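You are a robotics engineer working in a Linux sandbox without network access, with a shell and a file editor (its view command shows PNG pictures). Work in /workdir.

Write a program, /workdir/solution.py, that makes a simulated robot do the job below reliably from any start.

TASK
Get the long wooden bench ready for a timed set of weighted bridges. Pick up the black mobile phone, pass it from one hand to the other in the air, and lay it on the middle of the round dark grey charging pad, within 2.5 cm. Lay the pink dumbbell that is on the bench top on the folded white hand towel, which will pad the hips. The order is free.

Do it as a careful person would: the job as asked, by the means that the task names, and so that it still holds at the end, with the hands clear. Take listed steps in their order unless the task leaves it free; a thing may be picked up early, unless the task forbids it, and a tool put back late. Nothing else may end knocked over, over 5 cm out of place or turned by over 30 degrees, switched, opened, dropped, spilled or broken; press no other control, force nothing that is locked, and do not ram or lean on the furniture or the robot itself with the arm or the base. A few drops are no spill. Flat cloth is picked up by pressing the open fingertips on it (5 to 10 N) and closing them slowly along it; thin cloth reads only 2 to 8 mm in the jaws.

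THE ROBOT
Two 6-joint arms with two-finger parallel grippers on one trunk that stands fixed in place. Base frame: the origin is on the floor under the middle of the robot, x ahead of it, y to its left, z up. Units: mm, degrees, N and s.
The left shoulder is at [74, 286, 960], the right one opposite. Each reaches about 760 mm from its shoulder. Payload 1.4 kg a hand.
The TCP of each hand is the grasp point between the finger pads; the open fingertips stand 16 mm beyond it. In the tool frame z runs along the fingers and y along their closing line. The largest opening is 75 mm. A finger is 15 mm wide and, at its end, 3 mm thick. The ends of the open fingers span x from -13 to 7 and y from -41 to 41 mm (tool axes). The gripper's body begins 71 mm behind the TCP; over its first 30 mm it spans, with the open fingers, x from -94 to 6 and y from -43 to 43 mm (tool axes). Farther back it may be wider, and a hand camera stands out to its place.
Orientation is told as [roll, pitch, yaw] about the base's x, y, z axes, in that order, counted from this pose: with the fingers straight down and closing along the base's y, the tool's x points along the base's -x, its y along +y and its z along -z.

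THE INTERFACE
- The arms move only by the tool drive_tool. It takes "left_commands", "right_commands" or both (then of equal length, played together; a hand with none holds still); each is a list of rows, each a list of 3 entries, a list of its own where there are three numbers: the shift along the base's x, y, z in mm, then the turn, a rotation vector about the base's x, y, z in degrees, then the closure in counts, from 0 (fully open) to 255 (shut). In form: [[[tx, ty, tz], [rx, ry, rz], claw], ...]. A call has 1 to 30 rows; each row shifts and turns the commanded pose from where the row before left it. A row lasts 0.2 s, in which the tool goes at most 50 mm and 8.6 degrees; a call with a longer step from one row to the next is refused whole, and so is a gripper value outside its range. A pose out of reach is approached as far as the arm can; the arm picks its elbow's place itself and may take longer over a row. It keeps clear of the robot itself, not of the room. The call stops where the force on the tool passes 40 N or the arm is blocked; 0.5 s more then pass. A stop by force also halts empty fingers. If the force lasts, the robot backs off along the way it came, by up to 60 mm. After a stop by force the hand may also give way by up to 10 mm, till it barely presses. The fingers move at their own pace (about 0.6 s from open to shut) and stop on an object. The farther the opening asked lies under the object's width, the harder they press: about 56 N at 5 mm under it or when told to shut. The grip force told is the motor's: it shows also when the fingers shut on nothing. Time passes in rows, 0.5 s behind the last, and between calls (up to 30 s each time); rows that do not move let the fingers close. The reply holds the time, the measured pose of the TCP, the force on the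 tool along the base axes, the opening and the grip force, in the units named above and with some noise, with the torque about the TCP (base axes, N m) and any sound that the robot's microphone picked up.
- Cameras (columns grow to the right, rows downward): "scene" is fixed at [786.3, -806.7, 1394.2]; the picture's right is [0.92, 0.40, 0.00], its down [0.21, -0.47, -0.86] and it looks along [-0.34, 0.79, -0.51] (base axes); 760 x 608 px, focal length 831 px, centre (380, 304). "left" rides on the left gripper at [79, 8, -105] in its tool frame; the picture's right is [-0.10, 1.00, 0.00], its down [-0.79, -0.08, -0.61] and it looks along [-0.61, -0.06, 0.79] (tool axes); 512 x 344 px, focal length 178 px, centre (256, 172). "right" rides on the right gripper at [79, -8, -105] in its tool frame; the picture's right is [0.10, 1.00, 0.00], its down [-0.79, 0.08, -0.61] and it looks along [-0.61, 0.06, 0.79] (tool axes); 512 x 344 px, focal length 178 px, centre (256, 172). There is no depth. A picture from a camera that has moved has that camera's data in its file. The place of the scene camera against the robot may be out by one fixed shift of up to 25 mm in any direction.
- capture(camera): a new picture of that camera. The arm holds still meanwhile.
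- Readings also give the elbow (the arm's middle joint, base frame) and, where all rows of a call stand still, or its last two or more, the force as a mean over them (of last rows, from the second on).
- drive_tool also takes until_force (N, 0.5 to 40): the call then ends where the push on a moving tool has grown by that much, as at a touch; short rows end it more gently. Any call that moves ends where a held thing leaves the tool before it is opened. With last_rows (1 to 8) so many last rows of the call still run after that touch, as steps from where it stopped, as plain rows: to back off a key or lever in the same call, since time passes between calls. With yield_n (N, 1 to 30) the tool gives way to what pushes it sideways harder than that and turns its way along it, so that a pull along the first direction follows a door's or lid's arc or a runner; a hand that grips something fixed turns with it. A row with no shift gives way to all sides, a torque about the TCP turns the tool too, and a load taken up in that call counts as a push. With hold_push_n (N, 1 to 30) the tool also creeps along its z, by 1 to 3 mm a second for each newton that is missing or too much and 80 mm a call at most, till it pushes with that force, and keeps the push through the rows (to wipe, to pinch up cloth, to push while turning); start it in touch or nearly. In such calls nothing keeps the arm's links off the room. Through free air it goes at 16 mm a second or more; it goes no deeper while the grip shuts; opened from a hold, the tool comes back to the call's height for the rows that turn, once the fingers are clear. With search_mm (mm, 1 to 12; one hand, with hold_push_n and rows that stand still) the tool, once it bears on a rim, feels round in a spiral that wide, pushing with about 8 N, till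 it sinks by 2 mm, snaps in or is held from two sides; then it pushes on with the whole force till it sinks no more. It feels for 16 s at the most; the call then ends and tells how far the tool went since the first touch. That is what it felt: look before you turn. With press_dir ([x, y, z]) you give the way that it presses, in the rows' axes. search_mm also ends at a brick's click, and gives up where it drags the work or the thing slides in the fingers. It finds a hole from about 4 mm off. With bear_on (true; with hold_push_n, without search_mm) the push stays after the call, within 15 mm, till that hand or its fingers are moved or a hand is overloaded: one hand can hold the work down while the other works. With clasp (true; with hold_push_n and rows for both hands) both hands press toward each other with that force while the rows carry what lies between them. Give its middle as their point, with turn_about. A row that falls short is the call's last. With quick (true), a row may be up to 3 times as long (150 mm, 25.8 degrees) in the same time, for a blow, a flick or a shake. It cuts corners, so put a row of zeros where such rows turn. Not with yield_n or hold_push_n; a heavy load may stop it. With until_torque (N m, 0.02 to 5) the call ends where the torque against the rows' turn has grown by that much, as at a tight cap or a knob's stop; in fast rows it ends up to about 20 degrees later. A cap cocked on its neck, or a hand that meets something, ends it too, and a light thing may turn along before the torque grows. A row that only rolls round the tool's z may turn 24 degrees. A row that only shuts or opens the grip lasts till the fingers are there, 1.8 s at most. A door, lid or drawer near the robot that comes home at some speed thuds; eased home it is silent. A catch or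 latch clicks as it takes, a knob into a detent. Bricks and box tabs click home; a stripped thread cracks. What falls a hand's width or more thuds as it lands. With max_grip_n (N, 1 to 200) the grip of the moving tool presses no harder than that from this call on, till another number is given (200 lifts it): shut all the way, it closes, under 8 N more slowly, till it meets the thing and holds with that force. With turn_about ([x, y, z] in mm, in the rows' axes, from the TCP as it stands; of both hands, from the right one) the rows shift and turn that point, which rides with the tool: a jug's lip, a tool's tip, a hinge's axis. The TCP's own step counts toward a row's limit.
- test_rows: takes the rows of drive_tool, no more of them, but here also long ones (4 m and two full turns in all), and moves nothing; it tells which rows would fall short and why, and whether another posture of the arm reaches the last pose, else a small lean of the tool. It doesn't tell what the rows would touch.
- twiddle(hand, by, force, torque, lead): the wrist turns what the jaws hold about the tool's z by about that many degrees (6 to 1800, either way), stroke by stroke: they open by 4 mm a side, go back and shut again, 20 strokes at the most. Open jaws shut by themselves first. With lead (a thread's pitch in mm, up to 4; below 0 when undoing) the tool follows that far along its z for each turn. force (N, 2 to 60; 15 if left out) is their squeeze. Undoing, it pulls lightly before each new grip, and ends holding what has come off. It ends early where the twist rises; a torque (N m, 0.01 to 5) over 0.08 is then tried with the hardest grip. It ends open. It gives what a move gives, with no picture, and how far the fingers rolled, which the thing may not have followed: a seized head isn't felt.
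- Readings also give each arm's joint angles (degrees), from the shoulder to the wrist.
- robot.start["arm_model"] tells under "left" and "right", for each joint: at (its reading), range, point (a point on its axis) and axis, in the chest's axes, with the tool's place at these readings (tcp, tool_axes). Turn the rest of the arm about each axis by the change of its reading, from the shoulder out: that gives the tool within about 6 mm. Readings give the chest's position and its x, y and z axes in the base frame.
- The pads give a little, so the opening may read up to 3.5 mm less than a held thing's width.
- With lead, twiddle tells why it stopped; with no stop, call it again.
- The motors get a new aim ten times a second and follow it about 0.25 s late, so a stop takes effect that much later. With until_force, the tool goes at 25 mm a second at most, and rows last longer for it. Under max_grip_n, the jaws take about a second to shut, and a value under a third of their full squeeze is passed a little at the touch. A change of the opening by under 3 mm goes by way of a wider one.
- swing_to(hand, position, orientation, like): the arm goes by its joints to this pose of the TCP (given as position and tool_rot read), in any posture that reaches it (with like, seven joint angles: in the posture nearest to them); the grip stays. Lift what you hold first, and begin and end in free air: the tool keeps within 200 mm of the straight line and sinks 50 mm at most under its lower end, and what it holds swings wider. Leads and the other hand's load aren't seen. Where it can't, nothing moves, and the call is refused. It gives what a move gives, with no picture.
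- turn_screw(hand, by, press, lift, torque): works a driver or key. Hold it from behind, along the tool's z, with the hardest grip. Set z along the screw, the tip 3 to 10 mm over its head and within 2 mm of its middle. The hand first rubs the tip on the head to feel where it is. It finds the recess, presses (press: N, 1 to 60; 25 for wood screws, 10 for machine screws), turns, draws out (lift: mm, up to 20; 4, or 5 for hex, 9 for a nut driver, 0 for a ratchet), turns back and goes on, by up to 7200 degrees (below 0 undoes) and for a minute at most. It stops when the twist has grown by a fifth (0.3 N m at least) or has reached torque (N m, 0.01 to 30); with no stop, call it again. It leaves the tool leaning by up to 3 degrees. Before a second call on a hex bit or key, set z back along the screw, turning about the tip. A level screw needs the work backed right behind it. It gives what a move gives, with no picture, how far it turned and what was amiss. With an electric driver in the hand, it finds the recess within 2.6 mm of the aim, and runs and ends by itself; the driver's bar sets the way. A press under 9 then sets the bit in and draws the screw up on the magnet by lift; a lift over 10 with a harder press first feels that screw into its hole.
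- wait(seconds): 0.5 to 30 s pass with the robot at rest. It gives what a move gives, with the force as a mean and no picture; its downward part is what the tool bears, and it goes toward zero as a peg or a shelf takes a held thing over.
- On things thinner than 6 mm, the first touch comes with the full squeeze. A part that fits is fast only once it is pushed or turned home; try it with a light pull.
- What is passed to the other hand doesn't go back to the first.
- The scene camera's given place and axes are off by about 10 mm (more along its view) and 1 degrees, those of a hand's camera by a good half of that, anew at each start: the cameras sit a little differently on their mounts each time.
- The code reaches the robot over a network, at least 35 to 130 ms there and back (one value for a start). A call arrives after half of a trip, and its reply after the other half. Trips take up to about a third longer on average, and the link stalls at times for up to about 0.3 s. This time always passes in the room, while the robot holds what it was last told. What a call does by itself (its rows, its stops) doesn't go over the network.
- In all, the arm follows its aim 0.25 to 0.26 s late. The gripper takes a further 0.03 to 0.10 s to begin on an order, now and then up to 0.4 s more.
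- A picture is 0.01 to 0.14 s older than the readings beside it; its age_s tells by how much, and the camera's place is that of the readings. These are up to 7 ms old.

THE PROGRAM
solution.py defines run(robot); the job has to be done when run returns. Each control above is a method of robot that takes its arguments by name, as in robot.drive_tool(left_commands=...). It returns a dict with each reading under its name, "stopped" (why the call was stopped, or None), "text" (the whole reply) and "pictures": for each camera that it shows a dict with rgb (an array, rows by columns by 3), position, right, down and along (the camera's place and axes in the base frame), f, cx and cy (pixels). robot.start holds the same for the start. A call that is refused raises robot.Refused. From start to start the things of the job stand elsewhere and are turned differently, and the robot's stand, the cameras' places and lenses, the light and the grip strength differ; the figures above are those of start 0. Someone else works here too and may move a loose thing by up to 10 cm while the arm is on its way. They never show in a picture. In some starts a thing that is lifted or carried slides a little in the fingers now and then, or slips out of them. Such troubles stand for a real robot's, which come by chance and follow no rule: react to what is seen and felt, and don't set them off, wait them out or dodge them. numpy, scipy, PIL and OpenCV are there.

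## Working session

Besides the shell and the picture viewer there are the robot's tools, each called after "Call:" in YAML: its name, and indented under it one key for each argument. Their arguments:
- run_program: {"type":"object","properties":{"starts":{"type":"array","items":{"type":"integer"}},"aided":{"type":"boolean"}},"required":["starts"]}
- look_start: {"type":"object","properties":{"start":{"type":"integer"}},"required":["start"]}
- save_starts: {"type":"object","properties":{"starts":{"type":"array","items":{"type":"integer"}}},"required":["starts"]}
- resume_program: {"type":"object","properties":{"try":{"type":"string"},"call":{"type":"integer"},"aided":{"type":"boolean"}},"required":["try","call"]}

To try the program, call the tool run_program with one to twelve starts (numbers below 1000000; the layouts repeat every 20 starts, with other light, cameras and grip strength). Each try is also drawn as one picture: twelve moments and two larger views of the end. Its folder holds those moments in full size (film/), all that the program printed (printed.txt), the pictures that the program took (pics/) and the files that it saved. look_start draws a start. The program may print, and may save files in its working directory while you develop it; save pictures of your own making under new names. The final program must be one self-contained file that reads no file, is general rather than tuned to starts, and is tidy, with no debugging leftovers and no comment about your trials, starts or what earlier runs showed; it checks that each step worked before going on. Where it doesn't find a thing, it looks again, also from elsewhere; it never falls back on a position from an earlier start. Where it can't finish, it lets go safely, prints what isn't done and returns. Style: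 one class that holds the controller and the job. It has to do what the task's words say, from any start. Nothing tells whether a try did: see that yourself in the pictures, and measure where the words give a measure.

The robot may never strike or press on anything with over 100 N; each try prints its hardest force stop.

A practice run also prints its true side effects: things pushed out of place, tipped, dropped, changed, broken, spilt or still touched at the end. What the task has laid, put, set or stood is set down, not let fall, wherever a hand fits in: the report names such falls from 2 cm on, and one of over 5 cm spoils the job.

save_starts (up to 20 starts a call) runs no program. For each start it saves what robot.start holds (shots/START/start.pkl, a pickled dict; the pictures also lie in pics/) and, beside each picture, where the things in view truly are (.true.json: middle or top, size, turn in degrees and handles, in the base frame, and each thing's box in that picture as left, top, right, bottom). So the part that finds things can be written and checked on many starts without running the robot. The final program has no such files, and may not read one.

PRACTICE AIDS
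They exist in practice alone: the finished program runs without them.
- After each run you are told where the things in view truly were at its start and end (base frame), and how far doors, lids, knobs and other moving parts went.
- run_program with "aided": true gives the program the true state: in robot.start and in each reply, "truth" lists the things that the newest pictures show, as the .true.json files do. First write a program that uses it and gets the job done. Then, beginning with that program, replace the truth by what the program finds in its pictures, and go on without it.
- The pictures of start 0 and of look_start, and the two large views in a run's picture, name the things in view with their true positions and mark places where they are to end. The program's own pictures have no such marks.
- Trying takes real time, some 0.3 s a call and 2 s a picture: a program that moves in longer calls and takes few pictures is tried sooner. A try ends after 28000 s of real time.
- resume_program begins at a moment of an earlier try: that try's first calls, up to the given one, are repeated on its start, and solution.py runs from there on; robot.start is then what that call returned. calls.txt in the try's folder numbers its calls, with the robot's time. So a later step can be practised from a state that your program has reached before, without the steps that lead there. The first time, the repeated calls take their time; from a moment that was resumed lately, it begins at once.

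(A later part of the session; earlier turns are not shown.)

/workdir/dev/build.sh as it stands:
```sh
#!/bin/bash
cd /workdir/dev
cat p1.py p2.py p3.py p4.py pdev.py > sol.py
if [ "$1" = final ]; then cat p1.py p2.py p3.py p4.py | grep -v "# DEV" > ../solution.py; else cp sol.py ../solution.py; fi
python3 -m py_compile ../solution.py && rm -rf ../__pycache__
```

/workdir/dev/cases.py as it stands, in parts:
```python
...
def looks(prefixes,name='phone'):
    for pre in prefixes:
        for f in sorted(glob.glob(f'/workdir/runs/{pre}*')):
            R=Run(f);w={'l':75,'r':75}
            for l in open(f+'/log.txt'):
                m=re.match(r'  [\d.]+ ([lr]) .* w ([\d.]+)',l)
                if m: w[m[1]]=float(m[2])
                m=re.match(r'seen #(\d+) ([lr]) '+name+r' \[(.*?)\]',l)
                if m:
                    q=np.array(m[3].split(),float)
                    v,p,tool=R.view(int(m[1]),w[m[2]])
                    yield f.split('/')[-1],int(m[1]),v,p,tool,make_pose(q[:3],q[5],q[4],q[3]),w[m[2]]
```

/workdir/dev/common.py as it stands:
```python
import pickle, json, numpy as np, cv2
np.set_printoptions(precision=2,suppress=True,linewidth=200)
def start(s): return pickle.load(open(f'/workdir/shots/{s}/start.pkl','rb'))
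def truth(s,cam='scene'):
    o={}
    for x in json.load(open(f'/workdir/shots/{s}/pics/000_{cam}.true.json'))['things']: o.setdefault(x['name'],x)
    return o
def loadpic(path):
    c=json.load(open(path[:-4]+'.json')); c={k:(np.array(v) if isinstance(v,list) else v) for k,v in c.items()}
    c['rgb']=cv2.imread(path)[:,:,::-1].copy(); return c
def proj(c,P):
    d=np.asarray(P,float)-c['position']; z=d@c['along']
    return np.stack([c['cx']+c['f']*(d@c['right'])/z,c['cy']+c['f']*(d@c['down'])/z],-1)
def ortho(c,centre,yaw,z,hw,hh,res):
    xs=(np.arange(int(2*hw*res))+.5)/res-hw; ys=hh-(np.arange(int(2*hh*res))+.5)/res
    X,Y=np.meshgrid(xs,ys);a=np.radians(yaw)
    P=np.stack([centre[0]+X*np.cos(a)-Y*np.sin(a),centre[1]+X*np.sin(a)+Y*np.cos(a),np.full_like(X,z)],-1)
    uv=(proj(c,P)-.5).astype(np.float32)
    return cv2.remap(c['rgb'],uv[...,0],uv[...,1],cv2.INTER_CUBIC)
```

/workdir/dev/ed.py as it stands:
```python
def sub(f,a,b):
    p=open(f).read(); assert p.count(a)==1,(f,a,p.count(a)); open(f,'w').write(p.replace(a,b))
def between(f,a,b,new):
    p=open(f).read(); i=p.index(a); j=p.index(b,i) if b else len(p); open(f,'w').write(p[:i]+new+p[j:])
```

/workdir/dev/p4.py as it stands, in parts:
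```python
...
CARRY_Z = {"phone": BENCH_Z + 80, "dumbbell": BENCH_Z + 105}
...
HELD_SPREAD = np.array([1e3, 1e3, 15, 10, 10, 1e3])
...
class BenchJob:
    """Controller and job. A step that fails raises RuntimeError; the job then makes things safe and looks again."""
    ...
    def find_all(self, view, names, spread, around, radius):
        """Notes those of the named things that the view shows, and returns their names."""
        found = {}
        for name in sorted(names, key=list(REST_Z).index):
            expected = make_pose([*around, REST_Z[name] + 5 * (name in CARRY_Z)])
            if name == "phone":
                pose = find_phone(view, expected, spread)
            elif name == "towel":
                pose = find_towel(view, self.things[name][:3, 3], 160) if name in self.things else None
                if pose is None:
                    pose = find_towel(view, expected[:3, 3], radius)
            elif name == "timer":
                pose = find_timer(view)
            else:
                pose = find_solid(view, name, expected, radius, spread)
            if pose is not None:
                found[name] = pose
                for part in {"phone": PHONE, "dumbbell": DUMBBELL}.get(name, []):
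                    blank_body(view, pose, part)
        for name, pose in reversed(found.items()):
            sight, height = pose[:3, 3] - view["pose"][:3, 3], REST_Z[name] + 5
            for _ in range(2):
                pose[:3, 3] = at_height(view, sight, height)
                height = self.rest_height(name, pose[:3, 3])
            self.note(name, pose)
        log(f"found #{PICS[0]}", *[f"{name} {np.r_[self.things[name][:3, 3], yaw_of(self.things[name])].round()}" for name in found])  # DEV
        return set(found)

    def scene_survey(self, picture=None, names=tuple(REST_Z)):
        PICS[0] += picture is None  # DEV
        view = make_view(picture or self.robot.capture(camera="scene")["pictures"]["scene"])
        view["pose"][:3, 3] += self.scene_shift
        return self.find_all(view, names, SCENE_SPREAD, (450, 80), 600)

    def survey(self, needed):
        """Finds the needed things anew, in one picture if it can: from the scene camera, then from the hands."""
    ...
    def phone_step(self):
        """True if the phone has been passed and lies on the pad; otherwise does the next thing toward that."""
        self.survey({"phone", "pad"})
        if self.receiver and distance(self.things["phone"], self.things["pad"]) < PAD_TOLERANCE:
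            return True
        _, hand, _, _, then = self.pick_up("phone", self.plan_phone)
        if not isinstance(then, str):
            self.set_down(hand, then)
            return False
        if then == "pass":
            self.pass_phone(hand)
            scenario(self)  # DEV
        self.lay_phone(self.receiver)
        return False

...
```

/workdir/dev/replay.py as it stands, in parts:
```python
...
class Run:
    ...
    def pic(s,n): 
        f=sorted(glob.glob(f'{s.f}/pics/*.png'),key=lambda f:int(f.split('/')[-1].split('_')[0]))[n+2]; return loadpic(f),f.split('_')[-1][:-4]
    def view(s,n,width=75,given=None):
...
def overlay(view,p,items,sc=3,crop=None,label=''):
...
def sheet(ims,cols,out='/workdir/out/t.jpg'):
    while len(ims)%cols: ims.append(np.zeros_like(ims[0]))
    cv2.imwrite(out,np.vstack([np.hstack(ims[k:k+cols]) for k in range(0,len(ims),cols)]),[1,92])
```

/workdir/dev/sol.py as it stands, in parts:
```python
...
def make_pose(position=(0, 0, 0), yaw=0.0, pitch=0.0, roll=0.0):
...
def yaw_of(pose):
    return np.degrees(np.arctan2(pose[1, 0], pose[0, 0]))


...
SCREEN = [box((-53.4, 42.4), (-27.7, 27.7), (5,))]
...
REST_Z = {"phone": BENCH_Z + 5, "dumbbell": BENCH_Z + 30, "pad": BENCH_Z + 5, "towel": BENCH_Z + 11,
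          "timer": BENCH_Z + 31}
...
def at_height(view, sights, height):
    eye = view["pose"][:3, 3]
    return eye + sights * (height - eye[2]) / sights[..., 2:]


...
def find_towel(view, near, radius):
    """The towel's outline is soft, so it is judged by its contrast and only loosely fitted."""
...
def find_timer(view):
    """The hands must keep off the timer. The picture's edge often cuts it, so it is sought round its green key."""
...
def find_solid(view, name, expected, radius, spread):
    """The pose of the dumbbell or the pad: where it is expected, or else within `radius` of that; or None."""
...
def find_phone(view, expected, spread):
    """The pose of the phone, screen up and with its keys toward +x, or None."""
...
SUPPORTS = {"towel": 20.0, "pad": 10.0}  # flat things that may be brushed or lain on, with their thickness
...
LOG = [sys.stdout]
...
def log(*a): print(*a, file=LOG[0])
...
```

```bash
cd /workdir; for s in 29 34 26; do echo == $s; sed -n '/## Trouble: scenario/,$p' runs/014_start$s/log.txt | grep -v '^  ' | cut -c1-110 | head -4;  sed -n '/## Trouble: scenario/,$p' runs/014_start$s/log.txt | grep -c 'seen.*phone'; done; echo; grep  '^plan\|^found\|^##\|^meet' runs/014_start35/log.txt | cut -c1-110; sed -n '/## Trouble: scenario/,$p' runs/014_start35/log.txt | grep '^seen' | cut -c1-130 | head -14
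```

```text
== 29
## Trouble: scenario.
found #25 phone [ 582. -167.  785.  145.] dumbbell [569. 210. 830. 121.] pad [638. -92. 785.   0.] towel [567.
plan phone 7.5 left [-54.   0.  12.   0. -45.   0.]
seen #26 l phone [ 578.6 -163.3  799.2   -0.4    3.1  144.2] tool in it [  84.     2.9   86.7   -1.   -42.4 -1
9
== 34
## Trouble: scenario.
found #25 dumbbell [576. 239. 830. 121.] pad [637. -77. 785.   0.] towel [567. 240. 791.  -1.] timer [ 653. -3
found #26 dumbbell [576. 239. 830. 121.] pad [637. -77. 785.   0.] towel [567. 240. 791.  -1.] timer [ 653. -3
found #27 dumbbell [576. 239. 830. 121.] pad [637. -77. 785.   0.] towel [567. 240. 791.  -1.] timer [ 653. -3
10
== 26
## Trouble: scenario.
found #28 phone [467. 117. 805. -30.] dumbbell [509. 294. 830. 105.] pad [584. -33. 785.   0.] towel [511. 274
plan phone 7.8 left [-54.    0.   12.5   0.  -39.    0. ]
seen #29 l phone [461.5 116.9 801.6  -2.    1.5 -30.9] tool in it [-94.6   1.3  98.9   2.6 -41.4  -0.2] 
9

found #0 phone [ 365. -156.  785.    1.] dumbbell [439. -40. 810.  12.] pad [628. -14. 785.   0.] towel [555. 
found #1 phone [ 365. -156.  785.    1.] dumbbell [439. -40. 810.  12.] pad [629. -13. 785.   0.] towel [555. 
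plan dumbbell 1.1 left [ -0.  -0.   0.   0. -30.   0.]
found #3 dumbbell [440. -39. 810.  10.]
plan dumbbell 1.0 left [ -0.  -0.   0.   0. -30.   0.]
found #7 phone [ 361. -177.  785.    1.] dumbbell [540. 270. 830. 121.] pad [625. -35. 785.   0.] towel [554. 
found #8 phone [ 361. -177.  785.    1.] dumbbell [540. 270. 830. 121.] pad [625. -35. 785.   0.] towel [554. 
plan phone 7.6 right [-10.    0.   12.5   0.  -15.    0. ]
found #10 phone [ 361. -178.  785.    1.]
plan phone 7.7 right [-10.    0.   12.5   0.  -15.    0. ]
found #19 phone [ 392. -166.  785.   20.] dumbbell [543. 289. 830. 121.] pad [628. -15. 785.   0.] towel [557.
plan phone 0.2 right [-50.    0.   12.8   0.  -32.    0. ]
found #21 phone [ 392. -166.  785.   20.]
plan phone 0.2 right [-50.    0.   12.8   0.  -32.    0. ]
meeting 0.2 [455.4 -69.9 860. ] 96.00000000000001 [-54.    0.    9.5   0.  -39.    0. ]
## Trouble: scenario.
found #34 dumbbell [567. 264. 830. 121.] pad [651. -40. 785.   0.] towel [581. 264. 791.   1.] timer [ 668. -2
found #35 dumbbell [567. 264. 830. 121.] pad [651. -41. 785.   0.] towel [581. 264. 791.   1.] timer [ 668. -2
found #36 dumbbell [567. 264. 830. 121.] pad [651. -41. 785.   0.] towel [581. 264. 791.   1.] timer [ 668. -2
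found #37 phone [556.  -9. 785. 117.] pad [639. -46. 785.   0.]
plan phone 14.6 left [-54.    0.   12.5   0.  -39.    0. ]
found #39
plan phone 12.0 left [-30.    0.   12.9   0.  -25.    0. ]
found #46 phone [441. -30. 785.  97.] dumbbell [552. 284. 830. 121.] pad [636. -20. 785.   0.] towel [566. 284
plan phone 0.6 left [-54.    0.   12.5   0.  -39.    0. ]
found #48 phone [441. -30. 785.  97.]
plan phone 0.6 left [-54.    0.   12.5   0.  -39.    0. ]
found #57 phone [635. -35. 795. 156.] dumbbell [549. 269. 830. 121.] pad [634. -35. 785.   0.] towel [563. 268
found #58 phone [635. -35. 795. 156.] dumbbell [549. 269. 830. 121.] towel [563. 268. 791.   1.] timer [ 649. 
found #59 phone [635. -35. 795. 156.] dumbbell [549. 269. 830. 121.] towel [563. 268. 791.   1.] timer [ 649. 
found #60 phone [635. -35. 795. 156.] dumbbell [549. 269. 830. 121.] towel [563. 268. 791.   1.] timer [ 649. 
found #61 phone [635. -35. 795. 156.] dumbbell [549. 269. 830. 121.] towel [563. 268. 791.   1.] timer [ 649. 
found #62 phone [632. -40. 795. 160.]
found #63 phone [695. -74. 785. 158.]
found #64 phone [598. -31. 795. 158.]
found #65
found #66 phone [699.  46. 785. 164.]
found #67 phone [666.  27. 785.  61.] pad [ 824. -302.  785.    0.]
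## Trouble: no hand can get at the phone.
found #68 phone [635. -49. 785. 157.] dumbbell [549. 269. 830. 121.] towel [563. 268. 791.   1.] timer [ 649. 
found #69 phone [635. -35. 795. 156.] dumbbell [549. 269. 830. 121.] pad [633. -35. 785.   0.] towel [563. 268
## Done.
seen #38 l phone [540.7   8.9 807.4  -8.1  -1.  115.3] tool in it [  73.8  -11.1   68.4  -10.   -38.7 -172.3] 
seen #40 l phone [539.2   6.6 804.8  -8.   -1.  115.9] tool in it [  71.   -16.5   69.3   -9.   -26.7 -176.4] 
seen #41 l phone [539.1   6.8 802.1  -8.   -1.  115.5] tool in it [  40.     0.2   56.6    0.5  -24.8 -179.9] 
seen #42 l phone [538.8   7.8 802.   -7.9  -0.9 115.3] tool in it [ 26.8  -0.4  30.    0.4 -25.2 179.9] 
seen #43 l phone [540.7  11.4 801.3  -8.   -0.9 115.7] tool in it [ 26.5   2.2  13.9  -0.1 -25.4 179.7] 
seen #44 l phone [536.2  11.8 857.3  -7.2  -2.  115.7] tool in it [ 26.8   0.1  14.   -0.  -25.4 179.4] 
seen #45 l phone [436.  -39.9 868.3  -0.2   0.6  98.5] tool in it [ 26.8   0.   14.   -0.1 -25.4 179.4] 
seen #47 l phone [430.1 -45.9 796.9   0.5   3.6  97.3] tool in it [ 107.6   -8.2   87.2    0.3  -34.8 -179. ] 
seen #49 l phone [429.1 -45.9 795.7   0.9   3.6  97. ] tool in it [ 86.   -0.6  88.3   2.  -36.  178.4] 
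seen #50 l phone [428.6 -45.1 794.9   1.1   3.7  96.8] tool in it [  64.7    0.1   52.6    0.2  -38.9 -179.9] 
seen #51 l phone [428.8 -43.8 794.5   1.1   3.8  96.7] tool in it [  52.2    0.9   29.6   -0.4  -39.1 -179.8] 
seen #52 l phone [428.9 -42.6 793.9   1.1   3.7  96.6] tool in it [  53.4    1.3   13.    -0.4  -38.8 -179.7] 
seen #53 l phone [424.5 -40.1 850.1   2.5   2.7  97.2] tool in it [ 53.7  -0.   13.1  -0.2 -38.7 180. ] 
seen #54 l phone [583.7 -15.8 871.9   0.1  -0.2 155.5] tool in it [ 53.8  -0.   13.1  -0.  -38.7 179.9] 
```

```bash
cd /workdir/dev; cat > t1.py <<'E'
from ed import *
between('p4.py','''            expected = make_pose([*around, REST_Z[name] + 5''','''            if pose is not None:
                found''','''            expected, within = make_pose([*around, REST_Z[name] + 5 * (name in CARRY_Z)]), radius
            if name in SUPPORTS and name in self.things:
                expected, within = self.things[name], 160
            if name == "phone":
                pose = find_phone(view, expected, spread)
                if pose is None:  # it may lie aslant on the edge of something
                    pose = find_phone(view, expected, HELD_SPREAD)
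            elif name == "towel":
                pose = find_towel(view, expected[:3, 3], within)
            elif name == "timer":
                pose = find_timer(view)
            else:
                pose = find_solid(view, name, expected, within, spread)
''')
sub('p4.py','''        self.survey({"phone", "pad"})
''','''        self.survey({"phone"} if "pad" in self.things else {"phone", "pad"})  # the phone may hide the pad
''')
sub('p4.py','''                pose[:3, 3] = at_height(view, sight, height)
''','''                pose = make_pose(at_height(view, sight, height), yaw_of(pose))
''')
E
python3 t1.py; ./build.sh; export OMP_NUM_THREADS=1; cat > t2.py <<'E'
from replay import *
import sol,time
# replays every scene survey of the logged runs with the current code
for f in sorted(sum([glob.glob(f'/workdir/runs/{p}*') for p in sys.argv[1:]],[])):
    r=Run(f);j=BenchJob.__new__(BenchJob);j.things={};j.first_places={};j.scene_shift=np.zeros(3);sol.LOG[0]=open('/dev/null','w')
    out=[];prev=None
    for l in open(f+'/log.txt'):
        m=re.match(r'found #(\d+)(.*)',l)
        if not m or 'towel' not in l or m[1]=='0': continue
        p,hand=r.pic(int(m[1]))
        if hand!='scene': continue
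        found=j.scene_survey(p);miss=set(REST_Z)-found
        pad=j.things['pad'][:2,3];first=j.first_places['pad'][:2];tw=j.things['towel'][:2,3]-j.first_places['towel'][:2]
        if miss or 'phone' not in l or np.linalg.norm(pad-first)>3 or np.linalg.norm(tw)>8: out.append(f"#{m[1]} miss{sorted(miss)} pad{(pad-first).round()} tw{tw.round()}"+('' if 'phone' in l else str(np.r_[j.things['phone'][:2,3],yaw_of(j.things['phone'])].round())))
    print(f.split('/')[-1],*out)
E
python3 t2.py 011 012 013 014
```

```text
011_start13
011_start15 #33 miss[] pad[-0. -0.] tw[-0.  0.][389.  41.  69.] #34 miss['phone'] pad[ 0. -0.] tw[-0. -0.][389.  41.  69.] #35 miss['phone'] pad[0. 0.] tw[-0. -0.][389.  41.  69.]
011_start16
011_start17
011_start18
011_start19
012_start15
012_start18
012_start23
012_start30
013_start10
013_start3
013_start35
014_start26
014_start29
014_start34 #25 miss[] pad[ 0. -0.] tw[-0.  3.][555.  10. 176.] #26 miss[] pad[0. 0.] tw[-0.  3.][555.  10. 176.] #27 miss[] pad[0. 0.] tw[-0.  3.][555.  10. 176.]
014_start35 #34 miss[] pad[-1.  0.] tw[ 3. -1.][537.  12. 115.] #35 miss[] pad[-0. -0.] tw[ 3. -1.][537.  12. 115.] #36 miss[] pad[-0. -0.] tw[ 3. -1.][537.  12. 115.] #58 miss['pad'] pad[-0.  0.] tw[ 3. -1.] #68 miss['pad'] pad[-1.  0.] tw[ 3. -1.]
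```

Call:
run_program:
  starts: [40,41,42,44,45,47,48,51]

```text
start 40: the program ran to its end; ended at 183 s after 103 calls; force stops 0; side effects: none; picture: runs/015_start40/film.png
truly, at the start (base frame, mm): mobile phone middle [443.0, -282.0, 785.0], turned 0.0 degrees; charging pad top [630.0, -80.0, 790.0], turned 0.0 degrees; dumbbell middle [335.0, -137.0, 810.0], turned -110.0 degrees; hand towel middle [560.0, 220.0, 791.0]; phone start key middle [496.0, -296.0, 790.0], slid to -0.0 (shut 0.0, open 1.0); phone reset key middle [496.0, -268.0, 790.0], slid to -0.0 (shut 0.0, open 1.0); trainer plunger middle [610.0, -530.0, 833.0], slid to -0.0 (shut 0.0, open 15.0); finger press trainer middle [610.0, -530.0, 797.0], turned 0.0 degrees; middle bench drawer middle [503.0, -430.0, 649.0], slid to 0.0 (shut 0.0, open 360.0); timer dial middle [640.0, -370.0, 855.0], turned to -0.0 degrees (shut -45.0, open 45.0); left bench drawer middle [503.0, 100.0, 649.0], slid to 0.0 (shut 0.0, open 360.0)
truly, at the end (base frame, mm): mobile phone middle [631.0, -82.0, 795.0], turned 170.0 degrees; charging pad top [630.0, -80.0, 790.0], turned 0.0 degrees; dumbbell middle [556.0, 223.0, 823.0], turned -63.0 degrees; hand towel middle [560.0, 220.0, 791.0]; trainer plunger middle [610.0, -530.0, 833.0], slid to -0.0 (shut 0.0, open 15.0); finger press trainer middle [610.0, -530.0, 797.0], turned 0.0 degrees; middle bench drawer middle [503.0, -430.0, 649.0], slid to 0.0 (shut 0.0, open 360.0); timer dial middle [640.0, -370.0, 855.0], turned to -0.0 degrees (shut -45.0, open 45.0)
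truly, parts that move: phone start key slides from 0 (shut) to 1 (open) mm: -0 at the start, -0 to -0 on the way, -0 at the end; phone reset key slides from 0 (shut) to 1 (open) mm: -0 at the start, -0 to -0 on the way, -0 at the end; trainer plunger slides from 0 (shut) to 15 (open) mm: -0 at the start, -0 to -0 on the way, -0 at the end; middle bench drawer slides from 0 (shut) to 360 (open) mm: 0 at the start, 0 to 0 on the way, 0 at the end; timer dial turns from -45 (shut) to 45 (open) degrees: -0 at the start, -0 to -0 on the way, -0 at the end; left bench drawer slides from 0 (shut) to 360 (open) mm: 0 at the start, 0 to 0 on the way, 0 at the end; timer start key slides from 0 (shut) to 2 (open) mm: -0 at the start, -0 to -0 on the way, -0 at the end; timer reset key slides from 0 (shut) to 2 (open) mm: -0 at the start, -0 to -0 on the way, -0 at the end
Done.

start 41: the program ran to its end; ended at 212 s after 117 calls; force stops 0; side effects: none; picture: runs/015_start41/film.png
truly, at the start (base frame, mm): mobile phone middle [451.0, -234.0, 785.0], turned 0.0 degrees; charging pad top [580.0, -80.0, 790.0], turned 0.0 degrees; dumbbell middle [373.0, -88.0, 810.0], turned 177.0 degrees; hand towel middle [510.0, 220.0, 791.0]; phone reset key middle [504.0, -220.0, 790.0], slid to -0.0 (shut 0.0, open 1.0); phone start key middle [504.0, -248.0, 790.0], slid to -0.0 (shut 0.0, open 1.0); timer start key middle [585.0, -262.0, 844.0], slid to -0.0 (shut 0.0, open 2.0); timer reset key middle [585.0, -312.0, 844.0], slid to -0.0 (shut 0.0, open 2.0); timer dial middle [590.0, -370.0, 855.0], turned to -0.0 degrees (shut -45.0, open 45.0); interval timer middle [595.0, -320.0, 811.0], turned -90.0 degrees; charging pad middle [580.0,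 -80.0, 785.0], turned 0.0 degrees; left bench drawer middle [453.0, 100.0, 649.0], slid to 0.0 (shut 0.0, open 360.0); lid middle [750.0, -200.0, 990.0], turned -80.0 degrees; trainer plunger middle [560.0, -530.0, 833.0], slid to -0.0 (shut 0.0, open 15.0); middle bench drawer middle [453.0, -430.0, 649.0], slid to 0.0 (shut 0.0, open 360.0); finger press trainer middle [560.0, -530.0, 797.0], turned 0.0 degrees
truly, at the end (base frame, mm): mobile phone middle [583.0, -82.0, 795.0], turned 143.0 degrees; charging pad top [580.0, -80.0, 790.0], turned 0.0 degrees; dumbbell middle [506.0, 227.0, 823.0], turned 103.0 degrees; hand towel middle [510.0, 220.0, 791.0]; trainer plunger middle [560.0, -530.0, 833.0], slid to -0.0 (shut 0.0, open 15.0); finger press trainer middle [560.0, -530.0, 797.0], turned 0.0 degrees; timer dial middle [590.0, -370.0, 855.0], turned to -0.0 degrees (shut -45.0, open 45.0); middle bench drawer middle [453.0, -430.0, 649.0], slid to 0.0 (shut 0.0, open 360.0); timer reset key middle [585.0, -312.0, 844.0], slid to -0.0 (shut 0.0, open 2.0); interval timer middle [595.0, -320.0, 811.0], turned -90.0 degrees; timer start key middle [585.0, -262.0, 844.0], slid to -0.0 (shut 0.0, open 2.0)
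truly, parts that move: phone reset key slides from 0 (shut) to 1 (open) mm: -0 at the start, -0 to -0 on the way, -0 at the end; phone start key slides from 0 (shut) to 1 (open) mm: -0 at the start, -0 to -0 on the way, -0 at the end; timer start key slides from 0 (shut) to 2 (open) mm: -0 at the start, -0 to -0 on the way, -0 at the end; timer reset key slides from 0 (shut) to 2 (open) mm: -0 at the start, -0 to -0 on the way, -0 at the end; timer dial turns from -45 (shut) to 45 (open) degrees: -0 at the start, -0 to -0 on the way, -0 at the end; left bench drawer slides from 0 (shut) to 360 (open) mm: 0 at the start, 0 to 0 on the way, 0 at the end; trainer plunger slides from 0 (shut) to 15 (open) mm: -0 at the start, -0 to -0 on the way, -0 at the end; middle bench drawer slides from 0 (shut) to 360 (open) mm: 0 at the start, 0 to 0 on the way, 0 at the end
Trouble: the left hand was stopped: stopped in row 10 (left hand): the held thing left the tool; the commanded pose is now the measured one.
Done.

start 42: the program ran to its end; ended at 175 s after 111 calls; force stops 0; side effects: none; picture: runs/015_start42/film.png
truly, at the start (base frame, mm): mobile phone middle [550.0, -182.0, 785.0], turned 0.0 degrees; charging pad top [630.0, -80.0, 790.0], turned 0.0 degrees; dumbbell middle [355.0, 37.0, 810.0], turned 62.0 degrees; hand towel middle [560.0, 220.0, 791.0]; trainer plunger middle [610.0, -530.0, 833.0], slid to -0.0 (shut 0.0, open 15.0); finger press trainer middle [610.0, -530.0, 797.0], turned 0.0 degrees; timer dial middle [640.0, -370.0, 855.0], turned to -0.0 degrees (shut -45.0, open 45.0); middle bench drawer middle [503.0, -430.0, 649.0], slid to 0.0 (shut 0.0, open 360.0); left bench drawer middle [503.0, 100.0, 649.0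], slid to 0.0 (shut 0.0, open 360.0); timer reset key middle [635.0, -312.0, 844.0], slid to -0.0 (shut 0.0, open 2.0); interval timer middle [645.0, -320.0, 811.0], turned -90.0 degrees; timer start key middle [635.0, -262.0, 844.0], slid to -0.0 (shut 0.0, open 2.0)
truly, at the end (base frame, mm): mobile phone middle [636.0, -80.0, 795.0], turned 149.0 degrees; charging pad top [630.0, -80.0, 790.0], turned 0.0 degrees; dumbbell middle [554.0, 212.0, 823.0], turned 108.0 degrees; hand towel middle [560.0, 220.0, 791.0]; finger press trainer middle [610.0, -530.0, 797.0], turned 0.0 degrees; middle bench drawer middle [503.0, -430.0, 649.0], slid to 0.0 (shut 0.0, open 360.0); timer dial middle [640.0, -370.0, 855.0], turned to -0.0 degrees (shut -45.0, open 45.0); timer reset key middle [635.0, -312.0, 844.0], slid to -0.0 (shut 0.0, open 2.0)
truly, parts that move: trainer plunger slides from 0 (shut) to 15 (open) mm: -0 at the start, -0 to -0 on the way, -0 at the end; timer dial turns from -45 (shut) to 45 (open) degrees: -0 at the start, -0 to -0 on the way, -0 at the end; middle bench drawer slides from 0 (shut) to 360 (open) mm: 0 at the start, 0 to 0 on the way, 0 at the end; left bench drawer slides from 0 (shut) to 360 (open) mm: 0 at the start, 0 to 0 on the way, 0 at the end; timer reset key slides from 0 (shut) to 2 (open) mm: -0 at the start, -0 to -0 on the way, -0 at the end; timer start key slides from 0 (shut) to 2 (open) mm: -0 at the start, -0 to -0 on the way, -0 at the end; phone reset key slides from 0 (shut) to 1 (open) mm: -0 at the start, -0 to -0 on the way, -0 at the end; phone start key slides from 0 (shut) to 1 (open) mm: -0 at the start, -0 to -0 on the way, -0 at the end
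Done.

start 44: the program ran to its end; ended at 188 s after 117 calls; force stops 0; side effects: none; picture: runs/015_start44/film.png
truly, at the start (base frame, mm): mobile phone middle [392.0, -205.0, 785.0], turned 0.0 degrees; charging pad top [630.0, 20.0, 790.0], turned 0.0 degrees; dumbbell middle [424.0, 24.0, 810.0], turned 25.0 degrees; hand towel middle [560.0, 320.0, 791.0]; phone start key middle [445.0, -219.0, 790.0], slid to -0.0 (shut 0.0, open 1.0); phone reset key middle [445.0, -191.0, 790.0], slid to -0.0 (shut 0.0, open 1.0); trainer plunger middle [610.0, -430.0, 833.0], slid to -0.0 (shut 0.0, open 15.0); finger press trainer middle [610.0, -430.0, 797.0], turned 0.0 degrees; left bench drawer middle [503.0, 200.0, 649.0], slid to 0.0 (shut 0.0, open 360.0); charging pad middle [630.0, 20.0, 785.0], turned 0.0 degrees; timer dial middle [640.0, -270.0, 855.0], turned to -0.0 degrees (shut -45.0, open 45.0); middle bench drawer middle [503.0, -330.0, 649.0], slid to 0.0 (shut 0.0, open 360.0)
truly, at the end (base frame, mm): mobile phone middle [631.0, 19.0, 795.0], turned 161.0 degrees; charging pad top [630.0, 20.0, 790.0], turned 0.0 degrees; dumbbell middle [546.0, 311.0, 823.0], turned 4.0 degrees; hand towel middle [560.0, 320.0, 791.0]; trainer plunger middle [610.0, -430.0, 833.0], slid to -0.0 (shut 0.0, open 15.0); finger press trainer middle [610.0, -430.0, 797.0], turned 0.0 degrees
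truly, parts that move: phone start key slides from 0 (shut) to 1 (open) mm: -0 at the start, -0 to -0 on the way, -0 at the end; phone reset key slides from 0 (shut) to 1 (open) mm: -0 at the start, -0 to -0 on the way, -0 at the end; trainer plunger slides from 0 (shut) to 15 (open) mm: -0 at the start, -0 to -0 on the way, -0 at the end; left bench drawer slides from 0 (shut) to 360 (open) mm: 0 at the start, 0 to 0 on the way, 0 at the end; timer dial turns from -45 (shut) to 45 (open) degrees: -0 at the start, -0 to -0 on the way, -0 at the end; middle bench drawer slides from 0 (shut) to 360 (open) mm: 0 at the start, 0 to 0 on the way, 0 at the end; timer start key slides from 0 (shut) to 2 (open) mm: -0 at the start, -0 to -0 on the way, -0 at the end; timer reset key slides from 0 (shut) to 2 (open) mm: -0 at the start, -0 to -0 on the way, -0 at the end
Done.

start 45: the program ran to its end; ended at 291 s after 165 calls; force stops 0; side effects: none; picture: runs/015_start45/film.png
truly, at the start (base frame, mm): mobile phone middle [349.0, -167.0, 785.0], turned 0.0 degrees; charging pad top [630.0, -80.0, 790.0], turned 0.0 degrees; dumbbell middle [514.0, -114.0, 810.0], turned 98.0 degrees; hand towel middle [560.0, 220.0, 791.0]; phone reset key middle [402.0, -153.0, 790.0], slid to -0.0 (shut 0.0, open 1.0); phone start key middle [402.0, -181.0, 790.0], slid to -0.0 (shut 0.0, open 1.0); timer start key middle [635.0, -262.0, 844.0], slid to -0.0 (shut 0.0, open 2.0); timer reset key middle [635.0, -312.0, 844.0], slid to -0.0 (shut 0.0, open 2.0); charging pad middle [630.0, -80.0, 785.0], turned 0.0 degrees; left bench drawer middle [503.0, 100.0, 649.0], slid to 0.0 (shut 0.0, open 360.0); interval timer middle [645.0, -320.0, 811.0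], turned -90.0 degrees
truly, at the end (base frame, mm): mobile phone middle [633.0, -83.0, 795.0], turned 145.0 degrees; charging pad top [630.0, -80.0, 790.0], turned 0.0 degrees; dumbbell middle [561.0, 225.0, 823.0], turned 103.0 degrees; hand towel middle [560.0, 220.0, 791.0]; trainer plunger middle [610.0, -530.0, 833.0], slid to -0.0 (shut 0.0, open 15.0); finger press trainer middle [610.0, -530.0, 797.0], turned 0.0 degrees; middle bench drawer middle [503.0, -430.0, 649.0], slid to 0.0 (shut 0.0, open 360.0); timer dial middle [640.0, -370.0, 855.0], turned to -0.0 degrees (shut -45.0, open 45.0); timer reset key middle [635.0, -312.0, 844.0], slid to -0.0 (shut 0.0, open 2.0)
truly, parts that move: phone reset key slides from 0 (shut) to 1 (open) mm: -0 at the start, -0 to -0 on the way, -0 at the end; phone start key slides from 0 (shut) to 1 (open) mm: -0 at the start, -0 to -0 on the way, -0 at the end; timer start key slides from 0 (shut) to 2 (open) mm: -0 at the start, -0 to -0 on the way, -0 at the end; timer reset key slides from 0 (shut) to 2 (open) mm: -0 at the start, -0 to -0 on the way, -0 at the end; left bench drawer slides from 0 (shut) to 360 (open) mm: 0 at the start, 0 to 0 on the way, 0 at the end; trainer plunger slides from 0 (shut) to 15 (open) mm: -0 at the start, -0 to -0 on the way, -0 at the end; middle bench drawer slides from 0 (shut) to 360 (open) mm: 0 at the start, 0 to 0 on the way, 0 at the end; timer dial turns from -45 (shut) to 45 (open) degrees: -0 at the start, -0 to -0 on the way, -0 at the end
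Trouble: the dumbbell has moved.
Trouble: the right hand was stopped: stopped in row 9 (right hand): the held thing left the tool; the commanded pose is now the measured one.
Done.

start 47: the program ran to its end; ended at 169 s after 98 calls; force stops 0; side effects: none; picture: runs/015_start47/film.png
truly, at the start (base frame, mm): mobile phone middle [419.0, 57.0, 785.0], turned 45.0 degrees; charging pad top [502.0, 318.0, 790.0], turned 45.0 degrees; dumbbell middle [279.0, 199.0, 810.0], turned 137.0 degrees; hand towel middle [240.0, 481.0, 791.0]; charging pad middle [502.0, 318.0, 785.0], turned 45.0 degrees; left bench drawer middle [285.0, 356.0, 649.0], slid to 0.0 (shut 0.0, open 360.0); phone reset key middle [447.0, 104.0, 790.0], slid to -0.0 (shut 0.0, open 1.0); phone start key middle [466.0, 84.0, 790.0], slid to -0.0 (shut 0.0, open 1.0); timer start key middle [634.0, 193.0, 844.0], slid to -0.0 (shut 0.0, open 2.0); water bottle middle [707.0, 354.0, 886.0], turned -35.0 degrees; timer reset key middle [670.0, 158.0, 844.0], slid to -0.0 (shut 0.0, open 2.0)
truly, at the end (base frame, mm): mobile phone middle [509.0, 320.0, 795.0], turned -150.0 degrees; charging pad top [504.0, 319.0, 790.0], turned 45.0 degrees; dumbbell middle [267.0, 467.0, 823.0], turned 149.0 degrees; hand towel middle [240.0, 482.0, 791.0]; phone start key middle [456.0, 306.0, 800.0], slid to -0.0 (shut 0.0, open 1.0); phone reset key middle [470.0, 282.0, 800.0], slid to -0.0 (shut 0.0, open 1.0); left bench drawer middle [285.0, 356.0, 649.0], slid to 0.0 (shut 0.0, open 360.0); charging pad middle [504.0, 319.0, 785.0], turned 45.0 degrees
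truly, parts that move: left bench drawer slides from 0 (shut) to 360 (open) mm: 0 at the start, 0 to 0 on the way, 0 at the end; phone reset key slides from 0 (shut) to 1 (open) mm: -0 at the start, -0 to -0 on the way, -0 at the end; phone start key slides from 0 (shut) to 1 (open) mm: -0 at the start, -0 to -0 on the way, -0 at the end; timer start key slides from 0 (shut) to 2 (open) mm: -0 at the start, -0 to -0 on the way, -0 at the end; timer reset key slides from 0 (shut) to 2 (open) mm: -0 at the start, -0 to -0 on the way, -0 at the end; timer dial turns from -45 (shut) to 45 (open) degrees: -0 at the start, -0 to -0 on the way, -0 at the end; middle bench drawer slides from 0 (shut) to 360 (open) mm: 0 at the start, 0 to 0 on the way, 0 at the end; trainer plunger slides from 0 (shut) to 15 (open) mm: -0 at the start, -0 to -0 on the way, -0 at the end
Done.

start 48: the program ran to its end; ended at 1252 s after 870 calls; force stops 0; side effects: phone went back to the first hand; picture: runs/015_start48/film.png
truly, at the start (base frame, mm): mobile phone middle [294.0, -104.0, 785.0], turned 0.0 degrees; charging pad top [580.0, -30.0, 790.0], turned 0.0 degrees; dumbbell middle [329.0, 55.0, 810.0], turned 100.0 degrees; hand towel middle [510.0, 270.0, 791.0]; phone reset key middle [347.0, -90.0, 790.0], slid to -0.0 (shut 0.0, open 1.0); phone start key middle [347.0, -118.0, 790.0], slid to -0.0 (shut 0.0, open 1.0); left bench drawer middle [453.0, 150.0, 649.0], slid to 0.0 (shut 0.0, open 360.0); charging pad middle [580.0, -30.0, 785.0], turned 0.0 degrees; timer start key middle [585.0, -212.0, 844.0], slid to -0.0 (shut 0.0, open 2.0); timer reset key middle [585.0, -262.0, 844.0], slid to -0.0 (shut 0.0, open 2.0); interval timer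 middle [595.0, -270.0, 811.0], turned -90.0 degrees; timer dial middle [590.0, -320.0, 855.0], turned to -0.0 degrees (shut -45.0, open 45.0)
truly, at the end (base frame, mm): mobile phone middle [425.0, -57.0, 785.0], turned -95.0 degrees; charging pad top [580.0, -30.0, 790.0], turned 0.0 degrees; dumbbell middle [509.0, 261.0, 823.0], turned 104.0 degrees; hand towel middle [510.0, 270.0, 791.0]; trainer plunger middle [560.0, -480.0, 833.0], slid to -0.0 (shut 0.0, open 15.0); finger press trainer middle [560.0, -480.0, 797.0], turned 0.0 degrees; timer dial middle [590.0, -320.0, 855.0], turned to -0.0 degrees (shut -45.0, open 45.0); middle bench drawer middle [453.0, -380.0, 649.0], slid to 0.0 (shut 0.0, open 360.0); timer reset key middle [585.0, -262.0, 844.0], slid to -0.0 (shut 0.0, open 2.0)
truly, parts that move: phone reset key slides from 0 (shut) to 1 (open) mm: -0 at the start, -0 to -0 on the way, -0 at the end; phone start key slides from 0 (shut) to 1 (open) mm: -0 at the start, -0 to -0 on the way, -0 at the end; left bench drawer slides from 0 (shut) to 360 (open) mm: 0 at the start, 0 to 0 on the way, 0 at the end; timer start key slides from 0 (shut) to 2 (open) mm: -0 at the start, -0 to -0 on the way, -0 at the end; timer reset key slides from 0 (shut) to 2 (open) mm: -0 at the start, -0 to -0 on the way, -0 at the end; timer dial turns from -45 (shut) to 45 (open) degrees: -0 at the start, -0 to -0 on the way, -0 at the end; trainer plunger slides from 0 (shut) to 15 (open) mm: -0 at the start, -0 to -0 on the way, -0 at the end; middle bench drawer slides from 0 (shut) to 360 (open) mm: 0 at the start, 0 to 0 on the way, 0 at the end
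Trouble: the left hand was stopped: stopped in row 10 (left hand): the held thing left the tool; the commanded pose is now the measured one.
Trouble: the left hand was stopped: stopped in row 10 (left hand): the held thing left the tool; the commanded pose is now the measured one.
Trouble: the right hand does not see the phone.
Trouble: the right hand does not see the phone.
Trouble: the phone has moved.
Trouble: the phone has moved.
Trouble: the right hand does not get into line with the phone.
Trouble: the right hand does not see the phone.
Trouble: the right hand does not see the phone.
Trouble: the left hand was stopped: stopped in row 10 (left hand): the held thing left the tool; the commanded pose is now the measured one.
Trouble: the right hand does not get into line with the phone.
Trouble: the left hand was stopped: stopped in row 10 (left hand): the held thing left the tool; the commanded pose is now the measured one.
Trouble: the phone has moved.
Trouble: the right hand does not see the phone.
Trouble: the phone has moved.
Not done: the phone is not passed and laid on the pad.

start 51: the program ran to its end; ended at 245 s after 134 calls; force stops 0; side effects: none; picture: runs/015_start51/film.png
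truly, at the start (base frame, mm): mobile phone middle [442.0, -318.0, 785.0], turned 0.0 degrees; charging pad top [630.0, -130.0, 790.0], turned 0.0 degrees; dumbbell middle [429.0, -214.0, 810.0], turned -177.0 degrees; hand towel middle [560.0, 170.0, 791.0]; phone reset key middle [495.0, -304.0, 790.0], slid to -0.0 (shut 0.0, open 1.0); phone start key middle [495.0, -332.0, 790.0], slid to -0.0 (shut 0.0, open 1.0); timer start key middle [635.0, -312.0, 844.0], slid to -0.0 (shut 0.0, open 2.0); timer reset key middle [635.0, -362.0, 844.0], slid to -0.0 (shut 0.0, open 2.0); timer dial middle [640.0, -420.0, 855.0], turned to -0.0 degrees (shut -45.0, open 45.0); charging pad middle [630.0, -130.0, 785.0], turned 0.0 degrees; interval timer middle [645.0, -370.0, 811.0], turned -90.0 degrees; left bench drawer middle [503.0, 50.0, 649.0], slid to 0.0 (shut 0.0, open 360.0)
truly, at the end (base frame, mm): mobile phone middle [626.0, -130.0, 795.0], turned 145.0 degrees; charging pad top [630.0, -130.0, 790.0], turned 0.0 degrees; dumbbell middle [565.0, 185.0, 823.0], turned -117.0 degrees; hand towel middle [560.0, 170.0, 791.0]; trainer plunger middle [610.0, -580.0, 833.0], slid to -0.0 (shut 0.0, open 15.0); finger press trainer middle [610.0, -580.0, 797.0], turned 0.0 degrees; timer dial middle [640.0, -420.0, 855.0], turned to -0.0 degrees (shut -45.0, open 45.0); middle bench drawer middle [503.0, -480.0, 649.0], slid to 0.0 (shut 0.0, open 360.0); timer reset key middle [635.0, -362.0, 844.0], slid to -0.0 (shut 0.0, open 2.0)
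truly, parts that move: phone reset key slides from 0 (shut) to 1 (open) mm: -0 at the start, -0 to -0 on the way, -0 at the end; phone start key slides from 0 (shut) to 1 (open) mm: -0 at the start, -0 to -0 on the way, -0 at the end; timer start key slides from 0 (shut) to 2 (open) mm: -0 at the start, -0 to -0 on the way, -0 at the end; timer reset key slides from 0 (shut) to 2 (open) mm: -0 at the start, -0 to -0 on the way, -0 at the end; timer dial turns from -45 (shut) to 45 (open) degrees: -0 at the start, -0 to -0 on the way, -0 at the end; left bench drawer slides from 0 (shut) to 360 (open) mm: 0 at the start, 0 to 0 on the way, 0 at the end; trainer plunger slides from 0 (shut) to 15 (open) mm: -0 at the start, -0 to -0 on the way, -0 at the end; middle bench drawer slides from 0 (shut) to 360 (open) mm: 0 at the start, 0 to 0 on the way, 0 at the end
Trouble: the dumbbell has moved.
Done.
```

```bash
cd /workdir; grep -n '^plan\|^##\|^meet\|^gap' runs/015_start48/log.txt | cut -c1-90 | awk '!/plan/ || $0!=last {print} {last=$0}' | head -24; awk '/^meeting/{n++} n==1' runs/015_start48/log.txt | cut -c1-135 | head -50 | grep -v '^  .* [lr] \[ *-\?[0-9]\. '
```

```text
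9:plan dumbbell 1.4 left [ -0.  -0.   0.   0. -20.   0.]
14:plan dumbbell 1.5 left [ -0.  -0.   0.   0. -20.   0.]
45:plan phone 6.2 right [48.   0.  13.7  0.  25.   0. ]
50:plan phone 8.1 right [ 0.  0. 11.  0. -0.  0.]
84:plan phone 0.1 left [-50.    0.   12.8   0.  -32.    0. ]
88:plan phone 0.1 left [-50.    0.   12.8   0.  -32.    0. ]
101:## Trouble: the left hand was stopped: stopped in row 10 (left hand): the held thing l
107:plan phone 0.1 left [-50.    0.   12.8   0.  -32.    0. ]
111:plan phone 0.1 left [-50.    0.   12.8   0.  -32.    0. ]
124:## Trouble: the left hand was stopped: stopped in row 10 (left hand): the held thing l
130:plan phone 0.1 left [-50.    0.   12.8   0.  -32.    0. ]
134:plan phone 0.1 left [-50.    0.   12.8   0.  -32.    0. ]
150:meeting 0.1 [423.9 -60.6 860. ] -96.00000000000001 [-54.    0.    9.5   0.  -39.    0.
154:gap 20.25096967032826
173:## Trouble: the right hand does not see the phone.
193:plan phone 0.1 left [-50.    0.   12.8   0.  -32.    0. ]
197:plan phone 0.1 left [-50.    0.   12.8   0.  -32.    0. ]
213:meeting 0.1 [424.4 -63.3 860. ] -96.00000000000001 [-54.    0.    9.5   0.  -39.    0.
216:gap 19.09336834976844
235:## Trouble: the right hand does not see the phone.
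254:plan phone 0.1 left [-50.    0.   12.8   0.  -32.    0. ]
258:plan phone 0.1 left [-50.    0.   12.8   0.  -32.    0. ]
276:meeting 0.1 [428.5 -55.9 860. ] -96.00000000000001 [-54.    0.    9.5   0.  -39.    0.
279:gap 26.11988497302579
meeting 0.1 [423.9 -60.6 860. ] -96.00000000000001 [-54.    0.    9.5   0.  -39.    0. ]
  235.0 l [115.  10.  -1.  -0.  -0.  -0.] at [429.2 -14.6 884.2] [  1. -33. -97.] F [ 3. -3. -0.] w 66.3 58.0 
seen #40 l phone [424.7 -63.6 871.2  -1.3   0.4  84.3] tool in it [ 49.1   0.1  13.3  -0.2 -32.3 179.9] 
gap 20.25096967032826
  240.3 r [171. 343. -29.  16. -30. 130.] at [ 412.2 -159.2  959.6] [ -1. -38.  85.] F [-5. -1. -2.] w 75.0 0.0 
seen #41 r phone [418.9 -62.4 859.3   5.5   1.7  80. ] tool in it [-99.4  -0.9  97.9  -8.7 -39.2   9.4] 
seen #42 r phone [422.4 -61.4 859.7   5.2   2.2  79.9] tool in it [-65.8   3.3  46.8   0.4 -39.8   0.1] 
seen #43 r phone [426.5 -60.6 863.    4.4  -0.7  78.3] tool in it [-53.1   0.9  24.2   0.9 -35.9   0.5] 
seen #44 r phone [427.1 -60.4 862.1   4.8  -1.   78.1] tool in it [-53.9   0.5  28.9  -0.7 -38.9   0.4] 
seen #45 right phone None 
## Trouble: the right hand does not see the phone.
  261.7 r [-172. -385.   75.  -18.   29. -122.] at [ 242.4 -498.9  990.4] [ -0. -10. -47.] F [ 2. -1.  0.] w 75.0 0.1 
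seen #46 l phone [423.4 -60.6 861.4  -0.2  -0.1  83.8] tool in it [ 49.2   0.1  13.3  -0.2 -32.4 179.9] 
  281.8 l [-187.  512.   75.   15.   20.  143.] at [246.4 501.  993.8] [  1. -10.  47.] F [3. 1. 1.] w 75.0 0.0 
found #47 phone [424. -64. 785.  85.] dumbbell [509. 257. 830. 105.] pad [580. -40. 785.   0.] towel [508. 260. 791.   0.] timer [ 599.
plan phone 0.1 left [-50.    0.   12.8   0.  -32.    0. ]
  294.1 l [ 186. -476. -118.  -15.  -20. -141.] at [428.8  28.  879.2] [ -0. -32. -94.] F [-5.  2.  0.] w 75.0 0.1 
seen #48 l phone [426.5 -62.7 784.8  -0.7   0.5  85.4] tool in it [  89.8    3.9   95.2   -0.9  -31.1 -179.1] 
found #49 phone [424. -64. 785.  85.]
plan phone 0.1 left [-50.    0.   12.8   0.  -32.    0. ]
seen #50 l phone [426.4 -62.8 785.6  -0.7   0.7  85.3] tool in it [  86.4   -0.    91.7   -0.8  -31.2 -179.7] 
```

```bash
cd /workdir/dev; grep -n -B2 '## Trouble: the \(right\|phone\)' ../runs/015_start48/log.txt | grep 'seen\|##' | cut -c1-130 | head -24; cat > t1.py <<'E'
from replay import *
r=Run('015_start48');L=open(r.f+'/log.txt').read().split('\n');ims=[]
bad=[int(re.match(r'seen #(\d+)',L[i-1])[1]) for i,l in enumerate(L) if l.startswith('## Trouble: the') and L[i-1].startswith('seen')]
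for n in [43,44]+bad[:4]:
    v,p,tool=r.view(n);l=[x for x in L if x.startswith(f'seen #{n} ')][0];items=[]
    if 'None' not in l:
        a=np.array(re.search(r'\[(.*?)\]',l)[1].split(),float);items=[(make_pose(a[:3],a[5],a[4],a[3]),SCREEN,(0,255,0))]
    im=overlay(v,p,items,2,None,str(n));ims.append(im[120:440,250:770].copy());cv2.putText(ims[-1],str(n),(4,16),0,.6,(0,255,0),1)
sheet(ims,2)
E
python3 t1.py
```

```text
172-seen #45 right phone None 
173:## Trouble: the right hand does not see the phone.
234-seen #61 right phone None 
235:## Trouble: the right hand does not see the phone.
286-seen #74 r phone [431.4 -14.8 855.9   7.9  -4.3  78.2] tool in it [-92.9  -5.6  36.6   1.7 -36.    0.1] 
287:## Trouble: the phone has moved.
373-seen #96 r phone [479.9 114.1 818.4  10.2 -10.2  85.9] tool in it [-223.4   57.3   79.7   -7.2  -28.1   -4. ] 
374:## Trouble: the phone has moved.
463-seen #119 r phone [ 429.6  -53.3  856.3   -5.4    0.4 -100.4] tool in it [  61.9    6.9   23.9   -0.6  -38.2 -179. ] 
464:## Trouble: the right hand does not get into line with the phone.
524-seen #135 right phone None 
525:## Trouble: the right hand does not see the phone.
580-seen #149 right phone None 
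581:## Trouble: the right hand does not see the phone.
688-seen #177 r phone [ 431.4  -67.1  865.1   -5.6   -1.4 -100. ] tool in it [  53.8   -1.3   14.6   -1.9  -38.7 -179.9] 
689:## Trouble: the right hand does not get into line with the phone.
802-seen #206 r phone [ 463.5  446.3  930.7  -35.7   -4.8 -179.3] tool in it [ 51.4 495.5 295.3  -6.4  -5.6 -99.6] 
803:## Trouble: the phone has moved.
866-seen #222 right phone None 
867:## Trouble: the right hand does not see the phone.
929-seen #238 r phone [443.6 182.4 920.8   2.8 -18.4  86.3] tool in it [-305.9   13.5   58.4   -0.3  -23.    -9.2] 
930:## Trouble: the phone has moved.
```

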